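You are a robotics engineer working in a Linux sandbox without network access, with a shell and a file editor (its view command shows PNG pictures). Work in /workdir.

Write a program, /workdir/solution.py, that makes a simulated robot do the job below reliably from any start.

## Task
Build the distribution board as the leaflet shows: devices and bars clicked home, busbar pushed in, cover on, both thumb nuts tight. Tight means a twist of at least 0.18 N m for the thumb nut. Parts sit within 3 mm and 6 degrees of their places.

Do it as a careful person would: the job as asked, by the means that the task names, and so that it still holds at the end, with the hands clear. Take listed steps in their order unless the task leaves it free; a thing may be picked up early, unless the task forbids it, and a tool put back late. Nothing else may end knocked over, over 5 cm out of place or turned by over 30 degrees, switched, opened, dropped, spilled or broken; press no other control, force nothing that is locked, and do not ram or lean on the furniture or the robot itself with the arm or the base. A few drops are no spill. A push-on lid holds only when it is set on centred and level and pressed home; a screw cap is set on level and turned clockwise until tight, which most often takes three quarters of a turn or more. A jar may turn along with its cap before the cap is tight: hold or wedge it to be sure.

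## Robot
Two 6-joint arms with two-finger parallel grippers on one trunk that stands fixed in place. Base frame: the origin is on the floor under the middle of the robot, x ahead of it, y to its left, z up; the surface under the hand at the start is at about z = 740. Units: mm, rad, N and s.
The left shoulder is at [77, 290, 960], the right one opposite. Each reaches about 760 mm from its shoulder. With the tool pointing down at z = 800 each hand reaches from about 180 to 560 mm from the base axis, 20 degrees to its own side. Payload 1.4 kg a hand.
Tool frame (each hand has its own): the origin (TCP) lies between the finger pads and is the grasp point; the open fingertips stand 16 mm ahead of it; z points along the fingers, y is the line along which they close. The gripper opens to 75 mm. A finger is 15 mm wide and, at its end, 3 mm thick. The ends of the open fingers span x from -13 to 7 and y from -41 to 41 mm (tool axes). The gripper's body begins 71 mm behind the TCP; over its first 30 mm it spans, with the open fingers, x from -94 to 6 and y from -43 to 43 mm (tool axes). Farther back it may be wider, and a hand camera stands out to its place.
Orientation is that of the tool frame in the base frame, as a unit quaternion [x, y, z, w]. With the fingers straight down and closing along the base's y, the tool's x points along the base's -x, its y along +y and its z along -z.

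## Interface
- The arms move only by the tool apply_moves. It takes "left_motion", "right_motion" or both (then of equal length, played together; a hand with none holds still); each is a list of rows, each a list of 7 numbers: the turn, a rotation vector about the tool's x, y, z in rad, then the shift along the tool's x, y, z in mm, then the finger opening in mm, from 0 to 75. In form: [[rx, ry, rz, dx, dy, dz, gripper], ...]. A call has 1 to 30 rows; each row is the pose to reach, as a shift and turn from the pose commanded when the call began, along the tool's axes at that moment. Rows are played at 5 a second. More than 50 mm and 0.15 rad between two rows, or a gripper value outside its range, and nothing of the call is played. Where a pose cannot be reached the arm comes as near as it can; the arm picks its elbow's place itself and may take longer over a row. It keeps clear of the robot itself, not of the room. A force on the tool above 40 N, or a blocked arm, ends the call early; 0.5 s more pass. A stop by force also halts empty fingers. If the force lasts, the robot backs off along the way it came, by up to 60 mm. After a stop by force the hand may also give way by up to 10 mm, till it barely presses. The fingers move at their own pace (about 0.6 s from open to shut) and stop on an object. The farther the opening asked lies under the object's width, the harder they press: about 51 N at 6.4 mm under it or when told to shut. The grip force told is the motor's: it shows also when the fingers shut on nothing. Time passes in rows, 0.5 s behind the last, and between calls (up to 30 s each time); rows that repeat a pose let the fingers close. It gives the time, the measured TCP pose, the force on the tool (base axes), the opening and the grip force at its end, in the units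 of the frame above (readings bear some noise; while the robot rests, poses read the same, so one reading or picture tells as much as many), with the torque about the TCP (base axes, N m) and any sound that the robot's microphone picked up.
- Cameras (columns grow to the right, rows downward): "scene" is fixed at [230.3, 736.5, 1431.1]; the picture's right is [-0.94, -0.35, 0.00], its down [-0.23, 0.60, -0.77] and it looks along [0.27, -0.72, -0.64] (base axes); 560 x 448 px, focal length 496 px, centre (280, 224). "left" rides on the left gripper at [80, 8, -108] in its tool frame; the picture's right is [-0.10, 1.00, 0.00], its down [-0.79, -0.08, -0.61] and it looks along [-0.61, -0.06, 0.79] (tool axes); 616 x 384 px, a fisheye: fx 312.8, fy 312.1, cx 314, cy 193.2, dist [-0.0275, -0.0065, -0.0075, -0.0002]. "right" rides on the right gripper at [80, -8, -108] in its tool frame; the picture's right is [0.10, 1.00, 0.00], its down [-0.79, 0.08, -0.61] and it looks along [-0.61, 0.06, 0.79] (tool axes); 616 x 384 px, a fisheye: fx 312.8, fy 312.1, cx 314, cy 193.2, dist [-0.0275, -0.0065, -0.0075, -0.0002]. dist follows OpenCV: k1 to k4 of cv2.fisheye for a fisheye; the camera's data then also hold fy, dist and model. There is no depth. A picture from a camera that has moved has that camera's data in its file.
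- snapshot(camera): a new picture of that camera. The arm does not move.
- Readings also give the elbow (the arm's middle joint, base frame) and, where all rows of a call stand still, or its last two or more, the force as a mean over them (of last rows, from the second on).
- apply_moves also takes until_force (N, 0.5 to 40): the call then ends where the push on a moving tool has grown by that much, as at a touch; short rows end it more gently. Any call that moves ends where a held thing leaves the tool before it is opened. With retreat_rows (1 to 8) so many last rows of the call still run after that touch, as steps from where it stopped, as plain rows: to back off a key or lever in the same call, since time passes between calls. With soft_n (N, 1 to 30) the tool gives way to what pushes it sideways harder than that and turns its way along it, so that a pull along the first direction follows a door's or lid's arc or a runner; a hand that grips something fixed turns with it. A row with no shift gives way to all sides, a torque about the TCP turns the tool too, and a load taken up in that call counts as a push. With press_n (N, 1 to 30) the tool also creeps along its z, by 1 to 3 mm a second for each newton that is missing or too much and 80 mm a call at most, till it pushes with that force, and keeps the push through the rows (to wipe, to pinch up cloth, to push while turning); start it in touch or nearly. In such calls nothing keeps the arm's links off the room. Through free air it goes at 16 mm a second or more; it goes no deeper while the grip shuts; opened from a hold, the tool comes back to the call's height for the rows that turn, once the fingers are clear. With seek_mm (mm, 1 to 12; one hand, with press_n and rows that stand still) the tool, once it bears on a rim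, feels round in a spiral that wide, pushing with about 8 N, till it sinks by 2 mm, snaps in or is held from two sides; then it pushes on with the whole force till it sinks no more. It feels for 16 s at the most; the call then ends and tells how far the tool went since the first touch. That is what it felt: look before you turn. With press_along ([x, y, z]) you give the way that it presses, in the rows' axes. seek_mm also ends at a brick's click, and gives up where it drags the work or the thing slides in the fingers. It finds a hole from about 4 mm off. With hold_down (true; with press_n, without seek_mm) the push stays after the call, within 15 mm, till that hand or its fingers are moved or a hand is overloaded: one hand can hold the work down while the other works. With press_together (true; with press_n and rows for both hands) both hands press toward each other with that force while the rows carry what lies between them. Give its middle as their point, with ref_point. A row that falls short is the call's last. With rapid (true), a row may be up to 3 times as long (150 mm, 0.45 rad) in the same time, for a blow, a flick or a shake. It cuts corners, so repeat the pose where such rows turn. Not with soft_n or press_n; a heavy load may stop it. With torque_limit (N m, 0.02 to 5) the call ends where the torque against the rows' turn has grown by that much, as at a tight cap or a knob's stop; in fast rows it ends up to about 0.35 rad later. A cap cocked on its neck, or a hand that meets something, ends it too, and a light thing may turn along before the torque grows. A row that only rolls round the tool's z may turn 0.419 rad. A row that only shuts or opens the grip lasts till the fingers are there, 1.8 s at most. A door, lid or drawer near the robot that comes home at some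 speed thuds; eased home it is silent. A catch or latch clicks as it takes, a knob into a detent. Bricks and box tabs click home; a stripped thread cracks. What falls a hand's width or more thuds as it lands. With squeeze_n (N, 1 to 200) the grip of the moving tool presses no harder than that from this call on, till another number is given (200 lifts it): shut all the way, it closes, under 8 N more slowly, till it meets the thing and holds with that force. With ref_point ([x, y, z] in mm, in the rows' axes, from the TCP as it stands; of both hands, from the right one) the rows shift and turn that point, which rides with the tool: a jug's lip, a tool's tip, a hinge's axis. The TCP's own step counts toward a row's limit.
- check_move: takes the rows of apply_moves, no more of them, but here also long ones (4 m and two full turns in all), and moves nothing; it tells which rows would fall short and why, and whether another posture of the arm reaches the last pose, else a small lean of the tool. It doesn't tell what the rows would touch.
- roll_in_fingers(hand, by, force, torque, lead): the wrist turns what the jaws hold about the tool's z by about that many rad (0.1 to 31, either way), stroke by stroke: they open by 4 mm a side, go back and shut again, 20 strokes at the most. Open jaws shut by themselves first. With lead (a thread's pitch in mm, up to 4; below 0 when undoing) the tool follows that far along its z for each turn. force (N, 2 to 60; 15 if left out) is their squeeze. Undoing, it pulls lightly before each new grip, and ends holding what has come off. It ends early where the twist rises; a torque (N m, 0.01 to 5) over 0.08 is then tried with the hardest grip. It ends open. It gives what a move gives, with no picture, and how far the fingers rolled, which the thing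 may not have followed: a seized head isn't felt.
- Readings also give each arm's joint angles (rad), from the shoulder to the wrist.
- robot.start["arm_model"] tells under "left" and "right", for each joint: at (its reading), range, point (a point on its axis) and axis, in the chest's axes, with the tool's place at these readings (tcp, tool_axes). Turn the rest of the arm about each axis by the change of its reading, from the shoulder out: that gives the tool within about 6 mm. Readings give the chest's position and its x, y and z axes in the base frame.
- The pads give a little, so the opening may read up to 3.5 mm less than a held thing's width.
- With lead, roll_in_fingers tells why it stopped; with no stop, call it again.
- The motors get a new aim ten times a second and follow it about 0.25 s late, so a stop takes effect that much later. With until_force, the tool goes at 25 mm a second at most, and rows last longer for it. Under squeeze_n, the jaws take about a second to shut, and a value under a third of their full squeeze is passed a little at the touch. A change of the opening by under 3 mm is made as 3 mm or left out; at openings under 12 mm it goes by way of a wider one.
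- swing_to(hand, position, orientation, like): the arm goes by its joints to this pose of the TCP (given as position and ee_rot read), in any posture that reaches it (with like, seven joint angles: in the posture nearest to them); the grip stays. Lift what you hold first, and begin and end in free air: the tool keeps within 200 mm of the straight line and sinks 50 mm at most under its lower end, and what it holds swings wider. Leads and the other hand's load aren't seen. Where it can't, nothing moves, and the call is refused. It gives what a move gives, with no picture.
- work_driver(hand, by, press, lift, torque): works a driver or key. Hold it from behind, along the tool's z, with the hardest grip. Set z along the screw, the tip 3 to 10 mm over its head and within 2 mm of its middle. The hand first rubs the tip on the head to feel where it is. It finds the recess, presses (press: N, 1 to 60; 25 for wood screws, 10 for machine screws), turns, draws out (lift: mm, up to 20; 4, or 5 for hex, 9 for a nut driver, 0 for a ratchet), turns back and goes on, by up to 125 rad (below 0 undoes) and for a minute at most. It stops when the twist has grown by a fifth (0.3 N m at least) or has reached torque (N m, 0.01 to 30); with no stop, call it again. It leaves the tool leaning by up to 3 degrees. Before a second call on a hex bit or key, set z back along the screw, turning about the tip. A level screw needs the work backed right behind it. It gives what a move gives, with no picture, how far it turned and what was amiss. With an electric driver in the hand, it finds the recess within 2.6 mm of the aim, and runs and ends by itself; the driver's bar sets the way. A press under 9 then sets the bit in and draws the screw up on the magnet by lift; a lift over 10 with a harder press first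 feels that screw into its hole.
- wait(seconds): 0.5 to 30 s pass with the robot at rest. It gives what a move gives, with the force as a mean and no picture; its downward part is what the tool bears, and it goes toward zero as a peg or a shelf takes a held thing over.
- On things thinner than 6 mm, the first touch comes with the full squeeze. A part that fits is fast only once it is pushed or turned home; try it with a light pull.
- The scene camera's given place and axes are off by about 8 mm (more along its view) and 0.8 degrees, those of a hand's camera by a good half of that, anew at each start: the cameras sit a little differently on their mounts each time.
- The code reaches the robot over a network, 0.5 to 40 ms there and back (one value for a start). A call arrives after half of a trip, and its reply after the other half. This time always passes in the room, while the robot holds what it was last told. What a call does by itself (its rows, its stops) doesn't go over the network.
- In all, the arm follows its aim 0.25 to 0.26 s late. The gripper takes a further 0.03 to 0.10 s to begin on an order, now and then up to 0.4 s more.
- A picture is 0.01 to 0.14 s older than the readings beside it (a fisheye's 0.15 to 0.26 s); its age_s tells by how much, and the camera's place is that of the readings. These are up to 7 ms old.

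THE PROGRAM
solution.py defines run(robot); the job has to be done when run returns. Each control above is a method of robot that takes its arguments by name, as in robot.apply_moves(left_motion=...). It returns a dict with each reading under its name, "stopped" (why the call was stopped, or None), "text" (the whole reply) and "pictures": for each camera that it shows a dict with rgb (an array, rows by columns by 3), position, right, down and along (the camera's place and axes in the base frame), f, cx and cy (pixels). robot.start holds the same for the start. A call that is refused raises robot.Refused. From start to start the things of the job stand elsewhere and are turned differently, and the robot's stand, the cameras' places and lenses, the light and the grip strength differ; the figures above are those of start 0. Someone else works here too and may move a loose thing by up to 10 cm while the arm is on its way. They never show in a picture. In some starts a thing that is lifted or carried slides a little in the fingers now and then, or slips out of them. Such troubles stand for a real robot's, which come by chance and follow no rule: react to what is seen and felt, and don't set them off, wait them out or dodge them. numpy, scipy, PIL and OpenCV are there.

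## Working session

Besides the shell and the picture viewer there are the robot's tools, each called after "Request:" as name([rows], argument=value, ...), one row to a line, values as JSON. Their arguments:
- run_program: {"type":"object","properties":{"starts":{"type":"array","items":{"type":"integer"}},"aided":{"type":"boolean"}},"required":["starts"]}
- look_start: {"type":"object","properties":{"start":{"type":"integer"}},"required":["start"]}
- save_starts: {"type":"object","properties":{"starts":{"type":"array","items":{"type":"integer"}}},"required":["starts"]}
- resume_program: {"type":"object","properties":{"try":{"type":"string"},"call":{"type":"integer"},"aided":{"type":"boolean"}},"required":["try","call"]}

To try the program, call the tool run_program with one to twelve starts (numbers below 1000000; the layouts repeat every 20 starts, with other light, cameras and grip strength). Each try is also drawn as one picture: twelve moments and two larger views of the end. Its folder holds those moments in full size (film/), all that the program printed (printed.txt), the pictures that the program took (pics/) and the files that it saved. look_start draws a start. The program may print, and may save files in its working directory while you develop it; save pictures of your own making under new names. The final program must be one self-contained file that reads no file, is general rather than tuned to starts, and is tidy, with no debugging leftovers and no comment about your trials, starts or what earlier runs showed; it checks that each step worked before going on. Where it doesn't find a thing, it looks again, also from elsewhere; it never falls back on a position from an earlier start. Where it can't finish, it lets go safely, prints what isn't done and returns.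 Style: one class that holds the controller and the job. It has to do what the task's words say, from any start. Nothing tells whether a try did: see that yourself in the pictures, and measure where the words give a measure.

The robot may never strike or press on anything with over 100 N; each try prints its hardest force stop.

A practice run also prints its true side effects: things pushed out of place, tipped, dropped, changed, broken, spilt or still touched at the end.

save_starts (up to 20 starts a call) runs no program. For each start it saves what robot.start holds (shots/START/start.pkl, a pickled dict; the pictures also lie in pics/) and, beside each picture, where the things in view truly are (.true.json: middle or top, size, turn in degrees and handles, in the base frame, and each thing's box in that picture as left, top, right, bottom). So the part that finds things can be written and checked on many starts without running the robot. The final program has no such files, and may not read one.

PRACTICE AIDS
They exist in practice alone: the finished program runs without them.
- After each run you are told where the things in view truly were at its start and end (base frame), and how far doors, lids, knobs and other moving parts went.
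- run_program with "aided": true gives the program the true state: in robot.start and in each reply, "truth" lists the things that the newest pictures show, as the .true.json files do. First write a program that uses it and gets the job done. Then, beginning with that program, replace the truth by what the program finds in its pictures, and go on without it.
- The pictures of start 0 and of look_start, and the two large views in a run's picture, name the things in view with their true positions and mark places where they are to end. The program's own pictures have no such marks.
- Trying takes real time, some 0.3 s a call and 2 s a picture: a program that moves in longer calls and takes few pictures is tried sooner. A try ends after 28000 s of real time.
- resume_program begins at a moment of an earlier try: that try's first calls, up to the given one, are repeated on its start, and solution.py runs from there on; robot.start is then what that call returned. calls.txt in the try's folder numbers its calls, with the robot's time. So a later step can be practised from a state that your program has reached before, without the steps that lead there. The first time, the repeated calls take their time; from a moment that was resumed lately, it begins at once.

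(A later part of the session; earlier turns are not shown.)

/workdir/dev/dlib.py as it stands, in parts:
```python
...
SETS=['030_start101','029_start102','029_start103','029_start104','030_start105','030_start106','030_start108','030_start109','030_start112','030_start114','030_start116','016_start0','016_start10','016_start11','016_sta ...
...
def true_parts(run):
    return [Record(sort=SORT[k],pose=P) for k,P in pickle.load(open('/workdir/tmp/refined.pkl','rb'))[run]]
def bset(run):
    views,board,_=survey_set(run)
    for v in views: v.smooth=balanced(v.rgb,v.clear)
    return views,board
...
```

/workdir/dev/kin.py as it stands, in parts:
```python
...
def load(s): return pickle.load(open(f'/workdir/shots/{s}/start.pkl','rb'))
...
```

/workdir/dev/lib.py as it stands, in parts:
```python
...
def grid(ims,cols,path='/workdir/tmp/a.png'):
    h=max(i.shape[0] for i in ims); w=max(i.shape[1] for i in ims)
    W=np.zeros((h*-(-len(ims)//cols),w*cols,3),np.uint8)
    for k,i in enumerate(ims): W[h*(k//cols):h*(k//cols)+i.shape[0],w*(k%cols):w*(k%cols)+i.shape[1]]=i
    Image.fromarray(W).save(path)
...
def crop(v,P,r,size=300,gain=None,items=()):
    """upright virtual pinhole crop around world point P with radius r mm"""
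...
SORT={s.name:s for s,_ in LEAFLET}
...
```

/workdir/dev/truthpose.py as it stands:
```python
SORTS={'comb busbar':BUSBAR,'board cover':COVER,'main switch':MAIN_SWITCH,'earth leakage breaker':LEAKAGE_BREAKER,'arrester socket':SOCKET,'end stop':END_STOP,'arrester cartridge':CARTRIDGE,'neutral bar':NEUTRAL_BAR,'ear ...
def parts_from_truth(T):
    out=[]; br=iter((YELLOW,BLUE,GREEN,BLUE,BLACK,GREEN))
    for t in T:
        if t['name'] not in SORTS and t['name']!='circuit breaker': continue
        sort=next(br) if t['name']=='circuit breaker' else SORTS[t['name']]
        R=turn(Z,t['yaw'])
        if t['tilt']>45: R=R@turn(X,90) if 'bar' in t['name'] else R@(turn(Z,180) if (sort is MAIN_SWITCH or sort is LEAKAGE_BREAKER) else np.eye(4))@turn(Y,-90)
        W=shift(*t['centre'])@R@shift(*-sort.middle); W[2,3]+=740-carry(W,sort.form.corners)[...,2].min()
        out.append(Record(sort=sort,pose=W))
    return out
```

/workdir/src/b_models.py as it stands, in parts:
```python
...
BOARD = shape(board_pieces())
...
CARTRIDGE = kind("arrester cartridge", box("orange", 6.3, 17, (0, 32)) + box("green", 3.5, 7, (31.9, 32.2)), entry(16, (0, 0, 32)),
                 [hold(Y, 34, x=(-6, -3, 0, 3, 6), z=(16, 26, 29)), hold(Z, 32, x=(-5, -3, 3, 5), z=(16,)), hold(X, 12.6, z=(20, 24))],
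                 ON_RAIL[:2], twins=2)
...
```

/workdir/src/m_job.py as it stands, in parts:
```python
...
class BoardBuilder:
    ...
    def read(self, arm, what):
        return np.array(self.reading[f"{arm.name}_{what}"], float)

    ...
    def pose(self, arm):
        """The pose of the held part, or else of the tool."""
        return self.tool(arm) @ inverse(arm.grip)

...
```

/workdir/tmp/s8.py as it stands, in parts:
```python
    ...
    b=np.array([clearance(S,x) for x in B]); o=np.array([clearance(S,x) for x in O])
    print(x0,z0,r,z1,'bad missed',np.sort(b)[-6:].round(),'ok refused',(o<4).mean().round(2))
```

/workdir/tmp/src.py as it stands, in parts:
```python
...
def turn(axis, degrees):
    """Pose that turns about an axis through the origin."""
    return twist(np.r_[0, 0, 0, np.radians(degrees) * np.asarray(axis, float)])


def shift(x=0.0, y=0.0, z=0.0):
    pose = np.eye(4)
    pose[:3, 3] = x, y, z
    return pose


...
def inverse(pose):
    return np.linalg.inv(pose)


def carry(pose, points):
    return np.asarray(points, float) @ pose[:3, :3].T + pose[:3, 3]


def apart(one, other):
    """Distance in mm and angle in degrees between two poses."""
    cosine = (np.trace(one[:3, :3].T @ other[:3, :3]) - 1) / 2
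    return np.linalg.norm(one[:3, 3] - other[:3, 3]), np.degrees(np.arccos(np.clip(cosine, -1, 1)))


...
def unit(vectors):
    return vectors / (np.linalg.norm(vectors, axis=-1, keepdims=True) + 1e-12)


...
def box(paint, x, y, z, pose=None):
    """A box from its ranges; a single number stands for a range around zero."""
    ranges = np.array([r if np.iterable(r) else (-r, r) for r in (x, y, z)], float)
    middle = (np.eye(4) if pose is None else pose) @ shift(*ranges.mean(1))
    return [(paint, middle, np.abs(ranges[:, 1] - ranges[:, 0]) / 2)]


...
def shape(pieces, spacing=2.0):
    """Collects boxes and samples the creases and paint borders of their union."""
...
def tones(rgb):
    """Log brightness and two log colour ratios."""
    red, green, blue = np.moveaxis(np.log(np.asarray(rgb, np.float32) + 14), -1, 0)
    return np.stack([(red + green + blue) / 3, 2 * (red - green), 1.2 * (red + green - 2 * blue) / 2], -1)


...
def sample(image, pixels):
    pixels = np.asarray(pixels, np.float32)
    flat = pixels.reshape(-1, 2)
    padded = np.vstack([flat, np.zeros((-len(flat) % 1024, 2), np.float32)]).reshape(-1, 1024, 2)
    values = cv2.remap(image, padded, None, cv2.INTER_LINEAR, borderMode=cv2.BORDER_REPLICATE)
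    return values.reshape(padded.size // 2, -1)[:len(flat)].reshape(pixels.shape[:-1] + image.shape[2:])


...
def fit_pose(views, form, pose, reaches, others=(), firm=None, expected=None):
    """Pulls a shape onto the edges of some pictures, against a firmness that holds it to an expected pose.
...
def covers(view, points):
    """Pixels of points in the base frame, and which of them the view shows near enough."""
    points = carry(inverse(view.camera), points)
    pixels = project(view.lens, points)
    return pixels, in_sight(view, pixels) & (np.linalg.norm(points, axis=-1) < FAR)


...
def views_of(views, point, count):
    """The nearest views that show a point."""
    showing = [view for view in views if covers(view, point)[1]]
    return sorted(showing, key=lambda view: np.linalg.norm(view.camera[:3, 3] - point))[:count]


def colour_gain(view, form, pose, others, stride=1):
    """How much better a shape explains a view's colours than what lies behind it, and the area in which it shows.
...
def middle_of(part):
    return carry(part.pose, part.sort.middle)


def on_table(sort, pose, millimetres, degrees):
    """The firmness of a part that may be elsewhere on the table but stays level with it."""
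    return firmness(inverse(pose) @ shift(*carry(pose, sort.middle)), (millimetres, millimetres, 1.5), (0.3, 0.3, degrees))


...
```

```bash
cd /workdir && cat > /tmp/m.py <<'E'
exec(open('/workdir/dev/dlib.py').read())
FL={'arrester socket':[turn(Z,180)],'black breaker':[turn(Z,180)],'main switch':[turn(Z,180)],'earth leakage breaker':[turn(Z,180)],
 'arrester cartridge':[shift(z=16)@turn(X,a)@shift(z=-16) for a in (90,180,270)],'end stop':[shift(z=17)@turn(Y,180)@shift(z=-17)],'thumb nut':[shift(z=6.25)@turn(X,180)@shift(z=-6.25)]}
ims=[]
for run in SETS:
    views,board=bset(run); T=true_parts(run); V={v.n:v for v in views}; F=pickle.load(open('/workdir/tmp/found_%s.pkl'%run,'rb')); txt=[]
    for name,P,S in F:
        if name not in FL: continue
        s=SORT[name]; others=[(BOARD,board)]+[(SORT[k].form,Q) for k,Q,_ in F if Q is not P]
        tp=min([p for p in T if p.sort is s],key=lambda p:apart(p.pose,P)[0])
        G=[np.eye(4)]+FL[name]; k=int(np.argmin([min(apart(tp.pose@w,P@g)[1] for w in s.twins) for g in G]))
        g=np.array([sum(colour_gain(V[n],s.form,Q@f,others)[0] for n,Q in S) for f in G])
        txt.append('%s %s'%(name[:1]+name[-4:],np.delete(g[k]-g,k).round().astype(int)))
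        if name=='arrester socket' and len(ims)<28 and run in SETS[:4]:
            for n,Q in S: 
                R=Q@G[k]; ims.append(crop(V[n],carry(R,(0,-30,5)),22,200))
    print(run,*txt,flush=True)
grid(ims,7)
E
python /tmp/m.py
```

```text
030_start101 acket [6] mitch [620] eaker [2897] baker [807] estop [1027] t nut [644] t nut [556]
029_start102 eaker [1081] mitch [244] acket [-50] estop [683] aidge [ 72 -10 143] t nut [570] baker [669] t nut [599]
029_start103 eaker [713] mitch [684] acket [-22] baker [839] estop [1108] aidge [142  45 148] t nut [585] t nut [602]
029_start104 eaker [759] mitch [313] acket [19] baker [979] estop [1095] aidge [119 106 189] t nut [631] t nut [310]
030_start105 eaker [865] mitch [245] baker [1016] estop [1165] t nut [549] aidge [216  64 190] t nut [661] acket [62]
030_start106 eaker [474] mitch [198] acket [6] baker [941] estop [1422] aidge [180  13 132] t nut [607] t nut [583]
030_start108 eaker [416] mitch [255] acket [21] baker [1040] estop [1375] aidge [175  33 177] t nut [592] t nut [507]
030_start109 acket [35] eaker [3376] mitch [2696] baker [1108] estop [1203] aidge [-15 170  97] t nut [634] t nut [549]
030_start112 mitch [121] acket [-37] eaker [2582] baker [996] estop [1121] aidge [121  89 108] t nut [536] t nut [555]
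030_start114 eaker [197] mitch [106] acket [12] baker [895] estop [479] t nut [562] aidge [187 108 167] t nut [471]
030_start116 eaker [141] mitch [170] acket [-22] estop [829] aidge [121   2 104] t nut [518] t nut [532] baker [794]
016_start0 eaker [203] mitch [49] acket [-3] estop [1342] aidge [162  96 255] t nut [529] t nut [721] baker [925]
016_start10 acket [-5] mitch [308] eaker [2598] estop [311] aidge [ -3 211  93] t nut [610] t nut [607]
016_start11 acket [34] eaker [858] mitch [206] estop [1327] aidge [ 75  -9 222] t nut [583] t nut [559] baker [470]
016_start13 eaker [28] acket [76] mitch [583] aidge [158  -6  46] estop [926] t nut [612] t nut [253] baker [858]
```

View /workdir/tmp/a.png

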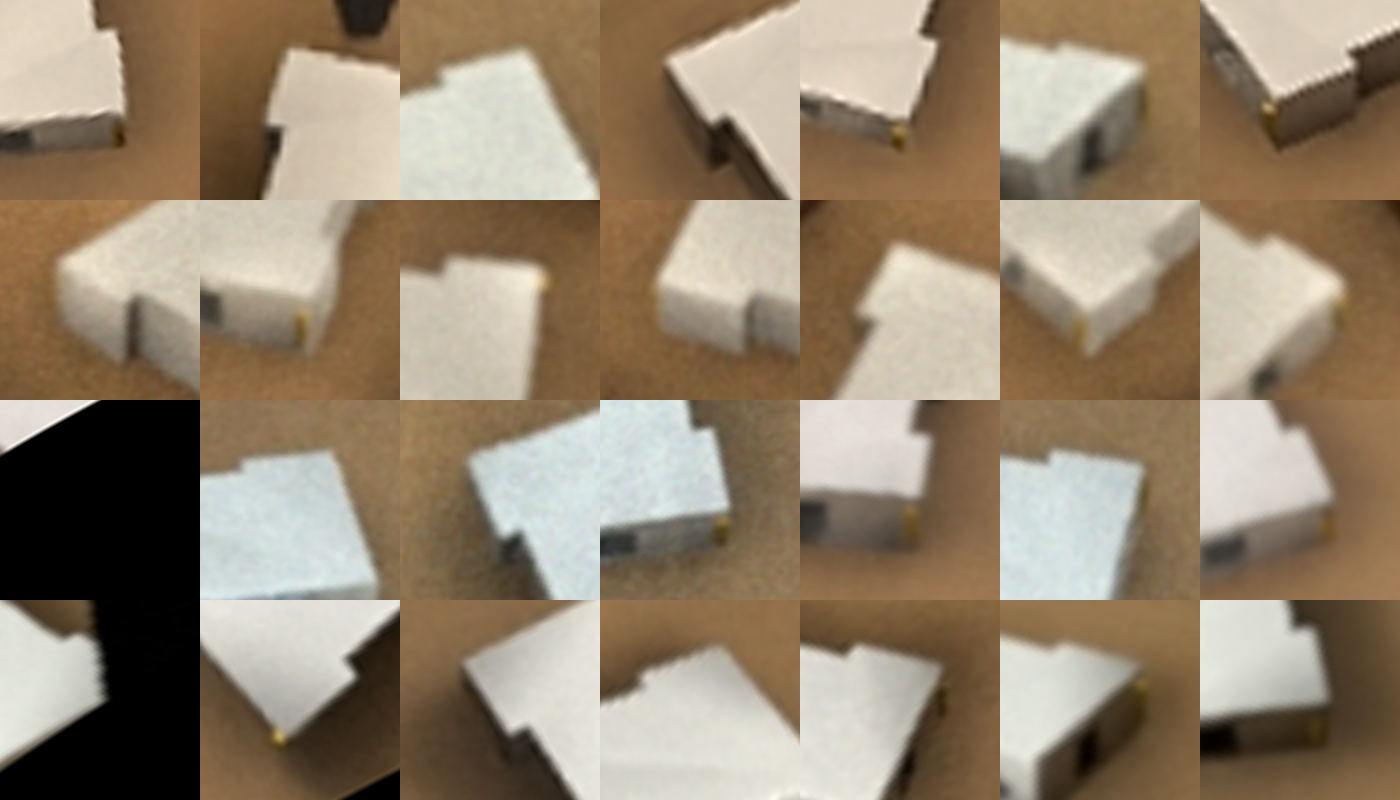

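```bash
cd /workdir && cat > /tmp/m.py <<'E'
exec(open('/workdir/dev/dlib.py').read())
FL={'arrester socket':[turn(Z,180)],'main switch':[turn(Z,180)],'earth leakage breaker':[turn(Z,180)],
 'arrester cartridge':[shift(z=16)@turn(X,a)@shift(z=-16) for a in (90,180,270)]}
AROUND=np.array(list(itertools.product((-4,-2,0,2,4),(-1.5,0,1.5),(-1.5,0,1.5))))
def mark(v,pose,spot):
    px,ok=covers(v,carry(pose,spot+AROUND)); t=tones(sample(v.smooth,px))
    return np.sort((t[:,2]-t[:,1])*ok)[-12:].mean()
for run in SETS:
    views,board=bset(run); T=true_parts(run); V={v.n:v for v in views}; F=pickle.load(open('/workdir/tmp/found_%s.pkl'%run,'rb')); txt=[]
    for name,P,S in sorted(F,key=lambda f:f[0]):
        if name not in FL: continue
        s=SORT[name]
        tp=min([p for p in T if p.sort is s],key=lambda p:apart(p.pose,P)[0])
        G=[np.eye(4)]+FL[name]; k=int(np.argmin([min(apart(tp.pose@w,P@g)[1] for w in s.twins) for g in G]))
        g=np.array([sum(mark(V[n],Q@f,(0,0,32) if s is CARTRIDGE else (0,-39,1.5)) for n,Q in S) for f in G])
        txt.append('%s %s'%(name[:1]+name[-4:],np.delete(g[k]-g,k).round(1)))
    print(run,*txt,flush=True)
E
python /tmp/m.py
```

```text
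030_start101 acket [1.1] eaker [1.7] mitch [-0.]
029_start102 aidge [ 1.5  1.7 -0.2] acket [0.8] eaker [-0.1] mitch [0.6]
029_start103 aidge [-0.2  0.7  0.2] acket [0.8] eaker [1.] mitch [0.7]
029_start104 aidge [ 0.9  0.4 -0.7] acket [1.3] eaker [0.2] mitch [0.7]
030_start105 aidge [ 0.5 -0.1  0.7] acket [0.2] eaker [0.5] mitch [0.7]
030_start106 aidge [2.4 2.  1.8] acket [0.8] eaker [0.3] mitch [-0.9]
030_start108 aidge [2.6 2.6 2.6] acket [0.] eaker [0.5] mitch [0.5]
030_start109 aidge [6.  5.3 6. ] acket [1.] eaker [1.6] mitch [0.8]
030_start112 aidge [1.  0.7 1. ] acket [0.9] eaker [0.6] mitch [0.3]
030_start114 aidge [ 0.7 -0.2 -0.1] acket [0.5] eaker [0.2] mitch [0.7]
030_start116 aidge [2.1 2.3 1.9] acket [0.8] eaker [1.2] mitch [0.6]
016_start0 aidge [-0.4 -0.8 -0.3] acket [0.9] eaker [0.9] mitch [-0.]
016_start10 aidge [ 1.4 -0.8  0.9] acket [0.5] eaker [2.1] mitch [0.2]
016_start11 aidge [-0.5  0.5 -0.5] acket [0.7] eaker [0.1] mitch [0.5]
016_start13 aidge [2.2 3.  1.9] acket [0.4] eaker [0.3] mitch [1.4]
```

```bash
cd /workdir && cat > /tmp/m2.py <<'E'
exec(open('/workdir/dev/dlib.py').read())
ims=[]
for run in [SETS[k] for k in (1,2,3,4,9,11,12,13)]:
    views,board=bset(run); T=true_parts(run); p=[p for p in T if p.sort is CARTRIDGE][0]
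    vs=views_of(views,middle_of(p),10)
    for v in vs:
        f=fit_pose([v],p.sort.form,p.pose,(8,5,3,2),(),on_table(p.sort,p.pose,6,6),p.pose)
        v.rgb=np.clip(v.smooth*0.9,0,255).astype(np.uint8)
        im=crop(v,carry(f.pose,p.sort.middle),32,140,gain=1.0,items=[(shape(box('green',0.7,0.7,(38,40))),inverse(v.camera)@f.pose)]); ims.append(im)
    ims+=[ims[-1]*0]*(10-len(vs))
grid(ims,10)
E
python /tmp/m2.py
```

```text
(no output)
```

View /workdir/tmp/a.png

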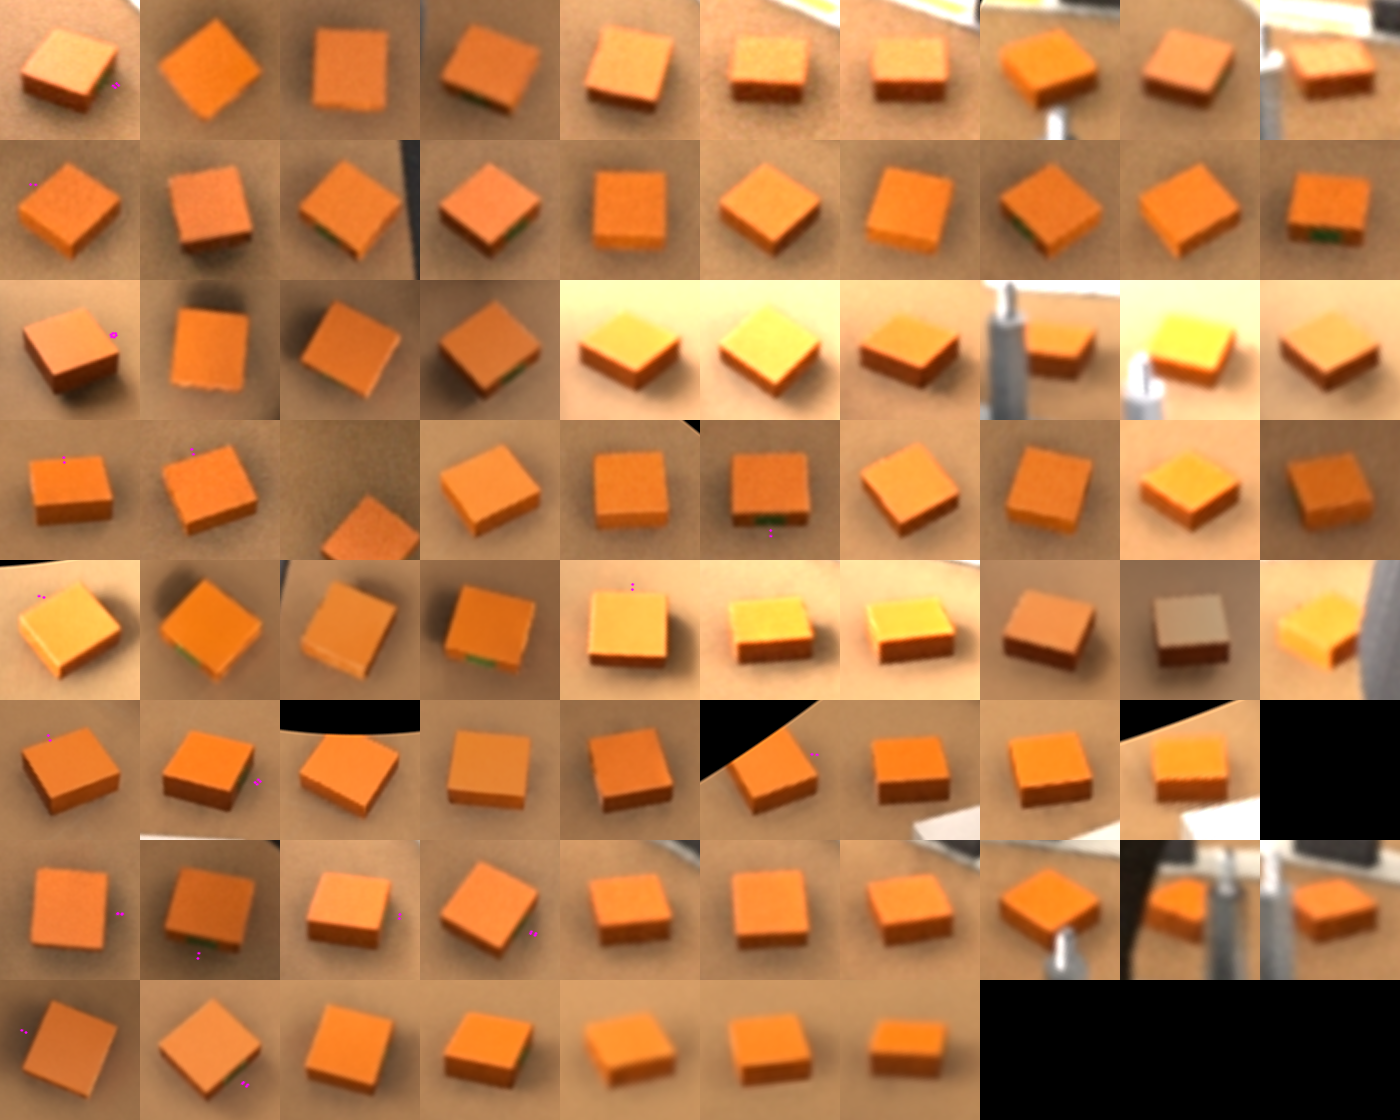

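```bash
cd /workdir && python - <<'E'
s=open('/tmp/m.py').read()
a=s.index("def mark"); b=s.index("for run in SETS")
s=s[:a]+'''AROUND=np.array(list(itertools.product((-4,-2,0,2,4),(-1.5,0,1.5),(-1,0,1))))
def mark(v,pose,m):
    pose=pose@m; px,ok=covers(v,carry(pose,AROUND)); t=tones(sample(v.smooth,px))
    facing=max(unit(v.camera[:3,3]-pose[:3,3])@pose[:3,2],0)*ok.all()
    return facing*(np.sort(np.clip(np.minimum(t[:,2],1)-t[:,1],0,0.6))[-10:].mean()-0.15)
'''+s[b:]
s=s.replace("(0,0,32) if s is CARTRIDGE else (0,-39,1.5)","shift(z=32)@turn(Z,90) if s is CARTRIDGE else shift(0,-39.6,1.5)@turn(X,90)").replace("round(1)","round(2)")
open('/tmp/m.py','w').write(s)
E
python /tmp/m.py
```

```text
030_start101 acket [0.28] eaker [0.23] mitch [0.17]
029_start102 aidge [0.3  0.26 0.65] acket [0.07] eaker [0.33] mitch [0.1]
029_start103 aidge [0.56 0.44 0.48] acket [0.17] eaker [0.16] mitch [0.16]
029_start104 aidge [0.16 0.43 0.46] acket [0.27] eaker [0.05] mitch [0.11]
030_start105 aidge [0.37 0.51 0.3 ] acket [0.26] eaker [0.34] mitch [0.19]
030_start106 aidge [0.92 0.73 0.67] acket [0.27] eaker [0.27] mitch [0.05]
030_start108 aidge [0.89 0.9  0.93] acket [0.1] eaker [0.06] mitch [0.25]
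030_start109 aidge [1.25 1.48 1.26] acket [0.36] eaker [0.48] mitch [0.09]
030_start112 aidge [0.39 0.49 0.33] acket [0.02] eaker [-0.15] mitch [0.14]
030_start114 aidge [0.38 0.63 0.25] acket [0.06] eaker [0.09] mitch [0.06]
030_start116 aidge [0.87 0.74 0.81] acket [0.] eaker [0.31] mitch [0.19]
016_start0 aidge [0.09 0.33 0.48] acket [0.23] eaker [0.35] mitch [0.]
016_start10 aidge [0.24 0.7  0.21] acket [0.1] eaker [0.54] mitch [0.01]
016_start11 aidge [0.12 0.15 0.68] acket [0.27] eaker [-0.] mitch [0.02]
016_start13 aidge [0.79 0.5  0.5 ] acket [0.31] eaker [0.04] mitch [0.45]
```

```bash
cd /workdir && wc -l src/*.py dev/*.py
```

```text
   181 src/a_geom.py
   139 src/b_models.py
   245 src/c_vision.py
   215 src/d_arm.py
   254 src/e_detect.py
   297 src/m_job.py
    10 src/n_find.py
   138 src/o_plan.py
   256 src/p_handle.py
    84 src/q_nuts.py
    53 src/r_job.py
    33 dev/base0.py
    89 dev/base1.py
    21 dev/boards.py
    15 dev/build.py
    32 dev/cam.py
    19 dev/dettest.py
    34 dev/dlib.py
    26 dev/e1.py
    11 dev/e10.py
    19 dev/e11.py
     6 dev/e12.py
    25 dev/e2.py
    33 dev/e3.py
    61 dev/e4.py
    18 dev/e5.py
    29 dev/e6.py
     8 dev/e7.py
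     6 dev/e8.py
     9 dev/e9.py
    12 dev/fb2.py
    40 dev/fb3.py
    22 dev/fb4.py
    54 dev/fingfit.py
    57 dev/fingfit2.py
    23 dev/fitboard.py
    41 dev/hooks.py
    54 dev/kfit.py
     6 dev/kfit2.py
    41 dev/kfit3.py
    27 dev/kin.py
    13 dev/leaf.py
    27 dev/lensfit.py
   135 dev/lib.py
    11 dev/mont.py
    48 dev/parts0.py
    36 dev/parts1.py
    41 dev/plantest.py
     4 dev/t1.py
    12 dev/t2.py
    11 dev/truthpose.py
    18 dev/why.py
  3099 total
```

```bash
cd /workdir && cat src/a_geom.py src/b_models.py
```

```text
import functools
import itertools
from types import SimpleNamespace as Record

import cv2
import numpy as np
from scipy import ndimage
from scipy.spatial.transform import Rotation

# ---------------------------------------------------------------- poses (4 x 4, mm)

X, Y, Z = np.eye(3)


def turn(axis, degrees):
    """Pose that turns about an axis through the origin."""
    return twist(np.r_[0, 0, 0, np.radians(degrees) * np.asarray(axis, float)])


def shift(x=0.0, y=0.0, z=0.0):
    pose = np.eye(4)
    pose[:3, 3] = x, y, z
    return pose


def twist(step):
    """Pose from a shift followed by a rotation vector."""
    pose = shift(*step[:3])
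    pose[:3, :3] = cv2.Rodrigues(np.array(step[3:], float))[0]
    return pose


def untwist(pose):
    return np.concatenate([pose[..., :3, 3], Rotation.from_matrix(pose[..., :3, :3]).as_rotvec()], -1)


def frame(axes, origin):
    pose = shift(*origin)
    pose[:3, :3] = Rotation.from_matrix(axes).as_matrix()
    return pose


def inverse(pose):
    return np.linalg.inv(pose)


def carry(pose, points):
    return np.asarray(points, float) @ pose[:3, :3].T + pose[:3, 3]


def apart(one, other):
    """Distance in mm and angle in degrees between two poses."""
    cosine = (np.trace(one[:3, :3].T @ other[:3, :3]) - 1) / 2
    return np.linalg.norm(one[:3, 3] - other[:3, 3]), np.degrees(np.arccos(np.clip(cosine, -1, 1)))


def dot(one, other):
    return (one * other).sum(-1)


def unit(vectors):
    return vectors / (np.linalg.norm(vectors, axis=-1, keepdims=True) + 1e-12)


# ---------------------------------------------------------------- fisheye lens


def lens_of(picture):
    return Record(focal=np.array([picture["f"], picture["fy"]]), centre=np.array([picture["cx"], picture["cy"]]),
                  dist=np.array(picture["dist"]), size=picture["rgb"].shape[1::-1])


def bend(lens, angle):
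    square = angle * angle
    k = lens.dist
    return 1 + square * (k[0] + square * (k[1] + square * (k[2] + square * k[3])))


def project(lens, points):
    """Pixels of points that are given in the camera's frame."""
    radius = np.hypot(points[..., 0], points[..., 1]) + 1e-9
    angle = np.minimum(np.arctan2(radius, points[..., 2]), 1.35)
    return points[..., :2] * (angle * bend(lens, angle) / radius)[..., None] * lens.focal + lens.centre - 0.5


def rays(lens, pixels):
    """Directions in the camera's frame of pixels."""
    flat = (np.asarray(pixels, float) + 0.5 - lens.centre) / lens.focal
    radius = np.linalg.norm(flat, axis=-1) + 1e-9
    angle = radius
    for _ in range(6):
        angle = np.minimum(radius / bend(lens, angle), 1.35)
    return np.concatenate([flat * (np.sin(angle) / radius)[..., None], np.cos(angle)[..., None]], -1)


# ---------------------------------------------------------------- shapes made of painted boxes


def box(paint, x, y, z, pose=None):
    """A box from its ranges; a single number stands for a range around zero."""
    ranges = np.array([r if np.iterable(r) else (-r, r) for r in (x, y, z)], float)
    middle = (np.eye(4) if pose is None else pose) @ shift(*ranges.mean(1))
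    return [(paint, middle, np.abs(ranges[:, 1] - ranges[:, 0]) / 2)]


def prism(paint, sides, radius, z, pose=None):
    """A regular prism along z with the given corner radius, as crossed boxes."""
    pose = np.eye(4) if pose is None else pose
    half = np.pi / sides
    return [piece for k in range(sides // 2) for piece in
            box(paint, radius * np.cos(half), radius * np.sin(half), z, pose @ turn(Z, 360 * k / sides))]


def shape(pieces, spacing=2.0):
    """Collects boxes and samples the creases and paint borders of their union."""
    form = Record(paint=np.array([PAINTS.index(p[0]) for p in pieces]), half=np.array([p[2] for p in pieces]),
                  centre=np.array([p[1][:3, 3] for p in pieces]), axes=np.array([p[1][:3, :3] for p in pieces]))
    samples = []
    for index, (_, pose, half) in enumerate(pieces):
        for along, one, other in itertools.product(range(3), (-1, 1), (-1, 1)):
            if half[along] < 0.6:
                continue
            count = max(1, int(2 * half[along] / spacing))
            a, b = (along + 1) % 3, (along + 2) % 3
            corner = pose[:3, 3] + one * half[a] * pose[:3, a] + other * half[b] * pose[:3, b]
            for step in ((np.arange(count) + 0.5) / count * 2 - 1) * half[along]:
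                samples.append([corner + step * pose[:3, along], pose[:3, along], one * pose[:3, a],
                                other * pose[:3, b], [index, a * 2 + (one > 0), b * 2 + (other > 0)]])
    samples = np.array(samples)
    point, _, a, b = samples[:, :4].transpose(1, 0, 2)
    inner, side_a, side_b, outer = (paint_at(form, point + 0.02 * (i * a + j * b))
                                    for i, j in ((-1, -1), (1, -1), (-1, 1), (1, 1)))
    flat = (outer < 0) & (((side_a == inner) & (side_b < 0)) | ((side_b == inner) & (side_a < 0)))
    buried = (side_a >= 0) & (side_b >= 0) & (outer >= 0)
    samples = samples[~flat & ~buried]
    _, first = np.unique(np.round(samples[:, 0] / 0.7), axis=0, return_index=True)
    form.points, form.tangents, form.source = samples[first, 0], samples[first, 1], samples[first, 4].astype(int)
    corners = np.array(list(itertools.product((-1, 1), repeat=3)))
    form.corners = (np.einsum("bij,bkj->bki", form.axes, corners * form.half[:, None]) + form.centre[:, None])
    form.low, form.high = form.corners.min((0, 1)), form.corners.max((0, 1))
    form.solid = form.half.min(1) > 0.3
    return form


def joined(items):
    """One shape from several (shape, pose) pairs."""
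    firsts = np.cumsum([0] + [len(form.half) for form, _ in items])
    parts = [dict(paint=form.paint, half=form.half, solid=form.solid, centre=carry(pose, form.centre),
                  axes=pose[:3, :3] @ form.axes, points=carry(pose, form.points), tangents=form.tangents @ pose[:3, :3].T,
                  source=form.source + (first, 0, 0)) for (form, pose), first in zip(items, firsts)]
    whole = Record(**{key: np.concatenate([part[key] for part in parts]) for key in parts[0]})
    whole.low, whole.high = whole.points.min(0), whole.points.max(0)
    return whole


def gaps(form, points):
    """Signed distances of points (rows) to each box (columns)."""
    local = np.abs(points @ form.axes.T - (form.centre[:, None] @ form.axes).T) - form.half.T[:, None]
    return np.sqrt((np.maximum(local, 0) ** 2).sum(0)) + np.minimum(local.max(0), 0)


def paint_at(form, points):
    inside = gaps(form, points) < 0
    last = inside.shape[1] - 1 - inside[:, ::-1].argmax(1)
    return np.where(inside.any(1), form.paint[last], -1)


def cast(form, pose, directions):
    """Range, paint and normal where rays from the origin first meet a shape at a pose."""
    axes = (pose[:3, :3] @ form.axes).astype(np.float32)
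    start = -np.einsum("bi,bij->jb", carry(pose, form.centre), axes).astype(np.float32)[:, None]
    slope = directions.astype(np.float32) @ axes.transpose(2, 1, 0)
    slope[np.abs(slope) < 1e-7] = 1e-7
    middle, reach = -start / slope, form.half.T.astype(np.float32)[:, None] / np.abs(slope)
    entry = middle - reach
    near = entry.max(0)
    near[(near > (middle + reach).min(0)) | (near < 0)] = np.inf
    rows, hit = np.arange(len(directions)), near.argmin(1)
    face = entry[:, rows, hit].argmax(0)
    normal = -np.sign(slope[face, rows, hit])[:, None] * axes[hit, :, face]
    return near[rows, hit], form.paint[hit], normal
# ---------------------------------------------------------------- the board and its parts
# Board frame: x along the rail to the right, y away from the robot, z up from the plate. Parts have the same axes.

COLOURS = {
    "table": (185, 135, 90), "plate": (170, 173, 172), "steel": (190, 190, 190), "slate": (75, 75, 76),
    "grey": (135, 135, 136), "black": (48, 47, 46), "white": (225, 220, 208), "red": (190, 42, 38),
    "blue": (48, 85, 175), "green": (45, 135, 60), "yellow": (215, 175, 40), "orange": (235, 120, 35),
    "brown": (120, 68, 42), "brass": (195, 150, 60), "copper": (190, 105, 55),
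}
PAINTS = list(COLOURS)
TABLE_TOP = 740.0
PLATE = 8.0


def rim(paint, x, y, z, wall):
    """Four walls around an opening, from their outer ranges."""
    return (box(paint, x, (y[0], y[0] + wall), z) + box(paint, x, (y[1] - wall, y[1]), z)
            + box(paint, (x[0], x[0] + wall), y, z) + box(paint, (x[1] - wall, x[1]), y, z))


def board_pieces():
    pieces = box("plate", 150, 85, (-PLATE, 0)) + box("steel", (-104.5, 118), 17.3, (0, 7))
    pieces += box("slate", (-114, -104.5), 25.5, (0, 35))
    for x in range(-90, 100, 25):
        pieces += box("slate", (x - 7, x + 7), 3, (6.9, 7.1))
    for x in (-29, 55):
        pieces += box("slate", (x - 6, x + 6), (-78, -40), (0, 20))
    for side in (-1, 1):
        pieces += rim("black", sorted((24 * side, 86.5 * side)), (53.8, 74.2), (0, 3.5), 2.8)
        pieces += prism("steel", 6, 7.5, (0, 49), shift(133 * side) @ turn(Z, 30))
        pieces += box("steel", 2.4, 2.4, (49, 65), shift(133 * side))
    return pieces


BOARD = shape(board_pieces())
TABLE = shape(box("table", (100, 1000), 900, (TABLE_TOP - 50, TABLE_TOP)), spacing=500)
CLUTTER = shape(box("table", (100, 1000), 900, (0, TABLE_TOP + 80)), spacing=500)  # where parts not yet found may be
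LEAFLET_STAND = shape(box("white", (0, 150), 212, (0, 330), turn(Y, 25.7)), spacing=500)
TRUNK = shape(box("grey", (-200, 172), 440, (0, 862)) + box("grey", (-4, 124), (236, 364), (0, 1030))
              + box("grey", (-4, 124), (-364, -236), (0, 1030)), spacing=500)


def rail_body(paint, half_width, half_length=38, height=46):
    """A housing with the notch that takes the rail."""
    return (box(paint, half_width, half_length, (5, height)) + box(paint, half_width, (-half_length, -18), (0, 5))
            + box(paint, half_width, (18, half_length), (0, 5)))


def device_pieces(half_width, nose, lever):
    half_lever = half_width - 3.4
    return (rail_body("white", half_width) + box(nose, half_width - 0.3, 22.3, (46, 68))
            + box("black", half_lever - 0.6, (-15, 1), (67.9, 68.2)) + box(lever, half_lever, (-15.6, -9.3), (68, 75))
            + box("white", half_width - 1.2, (10.5, 19.8), (67.9, 68.2)))


def hold(axis, width, x=(0,), y=(0,), z=(0,)):
    """A way to take a part: the line along which the fingers close, the width there, and places for the pads."""
    return axis, width, list(itertools.product(x, y, z))


def entry(depth, button=None, way=-Z, aside=(0, 0, 0), lead=8):
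    """How a part goes into its seat: the way, how far before the seat it engages, the side that is free,
    and how much earlier it has to be in line. A part that has to click has a spot that a fingertip may press."""
    return Record(depth=depth, button=button, way=way, aside=np.array(aside, float), lead=depth + lead)


def rail_entry(button):
    return entry(5, button, aside=(1, 0.25, 0), lead=18)


def kind(name, pieces, fitting, holds, stances, twins=1, mark=None):
    """A sort of part. Stances are the ways it can rest on the table, and twins is its symmetry about z."""
    form = shape(pieces)
    return Record(name=name, grips=None, form=form, entry=fitting, holds=holds, mark=mark, middle=(form.low + form.high) / 2,
                  stances=[shift(z=-carry(stance, form.corners)[..., 2].min()) @ stance for stance in stances],
                  twins=[turn(Z, 360 * k / twins) for k in range(twins)])


def housing_holds(half_width):
    return [hold(X, 2 * half_width, y=(-24, 0, 24), z=(34,)), hold(Z, 46, np.array([-4, 0, 4]) * (half_width // 8), (-33, 33), (23,))]


def device(name, half_width, nose, lever, extra=()):
    holds = [hold(Y, 44.6, x=np.arange(-6.0, 6.1, 3) * (half_width // 8), z=(59.5, 62)), hold(X, 2 * half_width, z=(56,))]
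    return kind(name, device_pieces(half_width, nose, lever) + list(extra), rail_entry((-3 * (half_width > 9), 10, 68)),
                holds + housing_holds(half_width), [UPRIGHT, *ON_SIDE, *ON_END], mark=CLIP)


def breaker(colour):
    return device(colour + " breaker", 8.8, colour, "grey" if colour == "black" else "black")


def terminal_bar(name, colour):
    return kind(name, box(colour, 28, 7, (0, 15.5)) + box("brass", 25, 3.4, (15.5, 21.5)), entry(3.5, (0, 0, 22.5)),
                [hold(X, 56, y=(-5, -2.5, 0, 2.5, 5), z=(8, 12, 16)), hold(Z, 21.5, (-12, 0, 12), (-5, -3, 3, 5), (10.7,)),
                 hold(Y, 14, z=(11, 15))], [UPRIGHT, turn(X, 90)], twins=2)


UPRIGHT, UPSIDE_DOWN = np.eye(4), turn(X, 180)
ON_SIDE, ON_END = [turn(Y, -90), turn(Y, 90)], [turn(X, 90), turn(X, -90)]
# Small yellow or green marks tell which way round a part lies: their poses, and the turns that keep the part's outline.
CLIP = Record(pose=shift(0, -39.6, 1.5) @ turn(X, 90), flips=[UPRIGHT, turn(Z, 180)])
WINDOW = Record(pose=shift(z=32) @ turn(Z, 90), flips=[shift(z=16) @ turn(X, 90 * k) @ shift(z=-16) for k in range(4)])

MAIN_SWITCH = device("main switch", 17.7, "red", "red")
LEAKAGE_BREAKER = device("earth leakage breaker", 17.7, "white", "blue", box("orange", (5, 14), (3, 9), (68, 70.3)))
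YELLOW, BLUE, GREEN, BLACK = (breaker(colour) for colour in ("yellow", "blue", "green", "black"))
NEUTRAL_BAR, EARTH_BAR = terminal_bar("neutral bar", "blue"), terminal_bar("earth bar", "green")
SOCKET = kind("arrester socket", rail_body("white", 8.8)
              + [piece for side in (-1, 1) for piece in box("grey", 8.8, sorted((17.8 * side, 22 * side)), (46, 62))
                 + box("grey", sorted((7 * side, 8.8 * side)), 17.8, (46, 54.5))],
              rail_entry((0, 0, 46)), [hold(Y, 44, x=(-6, -3, 0, 3, 6), z=(57, 59))] + housing_holds(8.8),
              [UPRIGHT, *ON_SIDE, *ON_END, UPSIDE_DOWN], mark=CLIP)
END_STOP = kind("end stop", rail_body("brown", 4.9, 26, 34), rail_entry((0.5, 0, 34)),
                [hold(Y, 52, x=(-8, -5, -2, 0, 2, 5, 8), z=(17, 25)), hold(Z, 29, (5, 7), z=(19.5,)), hold(X, 9.8, z=(22,))],
                [UPRIGHT, ON_SIDE[0], UPSIDE_DOWN], twins=2)
CARTRIDGE = kind("arrester cartridge", box("orange", 6.3, 17, (0, 32)) + box("green", 3.5, 7, (31.9, 32.2)), entry(16, (0, 0, 32)),
                 [hold(Y, 34, x=(-6, -3, 0, 3, 6), z=(16, 26, 29)), hold(Z, 32, x=(-5, -3, 3, 5), z=(16,)), hold(X, 12.6, z=(20, 24))],
                 [UPRIGHT, ON_SIDE[0], *ON_END, UPSIDE_DOWN], twins=2, mark=WINDOW)
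BUSBAR = kind("busbar", box("grey", 63, 5, (0, 14)) + box("grey", 8, (-24, -5), (0, 14))
              + [piece for x in range(-54, 55, 18) for piece in box("copper", (x - 3, x + 3), (5, 16), (6, 8))],
              entry(11, way=Y, aside=Z), [hold(X, 16, y=(-16, -19), z=(9, 11, 13)), hold(Y, 29, y=(-9.5,), z=(17,))], [UPRIGHT])
COVER = kind("cover", [piece for side in (-1, 1) for piece in box("white", 147, sorted((23.5 * side, 58 * side)), (0, 2.5))
                       + box("white", sorted((105 * side, 147 * side)), 23.5, (0, 2.5))
                       + box("slate", 23, sorted((42.5 * side, 53.5 * side)), (2.5, 22.5))
                       + box("yellow", sorted((28 * side, 143 * side)), (-55, -45), (2.4, 2.6))],
             entry(31), [hold(Y, 11, y=(-48, 48), z=(14,)), hold(X, 46, y=(-48, 48), z=(14,))], [UPRIGHT])
STUD_TOP, THREAD = 13.5, 7.0  # above the cover: the end of a stud, and where a nut begins to turn on it
NUT = kind("thumb nut", prism("black", 12, 13.1, (1.5, 12.5)) + prism("brass", 6, 6, (0, 1.5)), entry(STUD_TOP),
           [hold(turn(Z, angle)[:3, 1], 25.3, z=(9.5, 11.5)) for angle in range(0, 180, 30)], [UPRIGHT], twins=12)

# The leaflet's steps: each part with its seat on the board.
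RAIL_LEVEL = 2.0
LEAFLET = [(NEUTRAL_BAR, shift(-55.2, 64)), (EARTH_BAR, shift(55.2, 64)),
           (MAIN_SWITCH, shift(-86.5, 0, RAIL_LEVEL)), (LEAKAGE_BREAKER, shift(-50.5, 0, RAIL_LEVEL)),
           *((sort, shift(-23.5 + 18 * k, 0, RAIL_LEVEL)) for k, sort in enumerate((YELLOW, BLUE, GREEN, BLUE, BLACK, GREEN))),
           (SOCKET, shift(84.5, 0, RAIL_LEVEL)), (END_STOP, shift(98.5, 0, RAIL_LEVEL)),
           (CARTRIDGE, shift(84.5, 0, RAIL_LEVEL + 46)), (BUSBAR, shift(12.5, -43, 20)), (COVER, shift(z=49)),
           (NUT, shift(-133, 0, 51.5)), (NUT, shift(133, 0, 51.5))]
```

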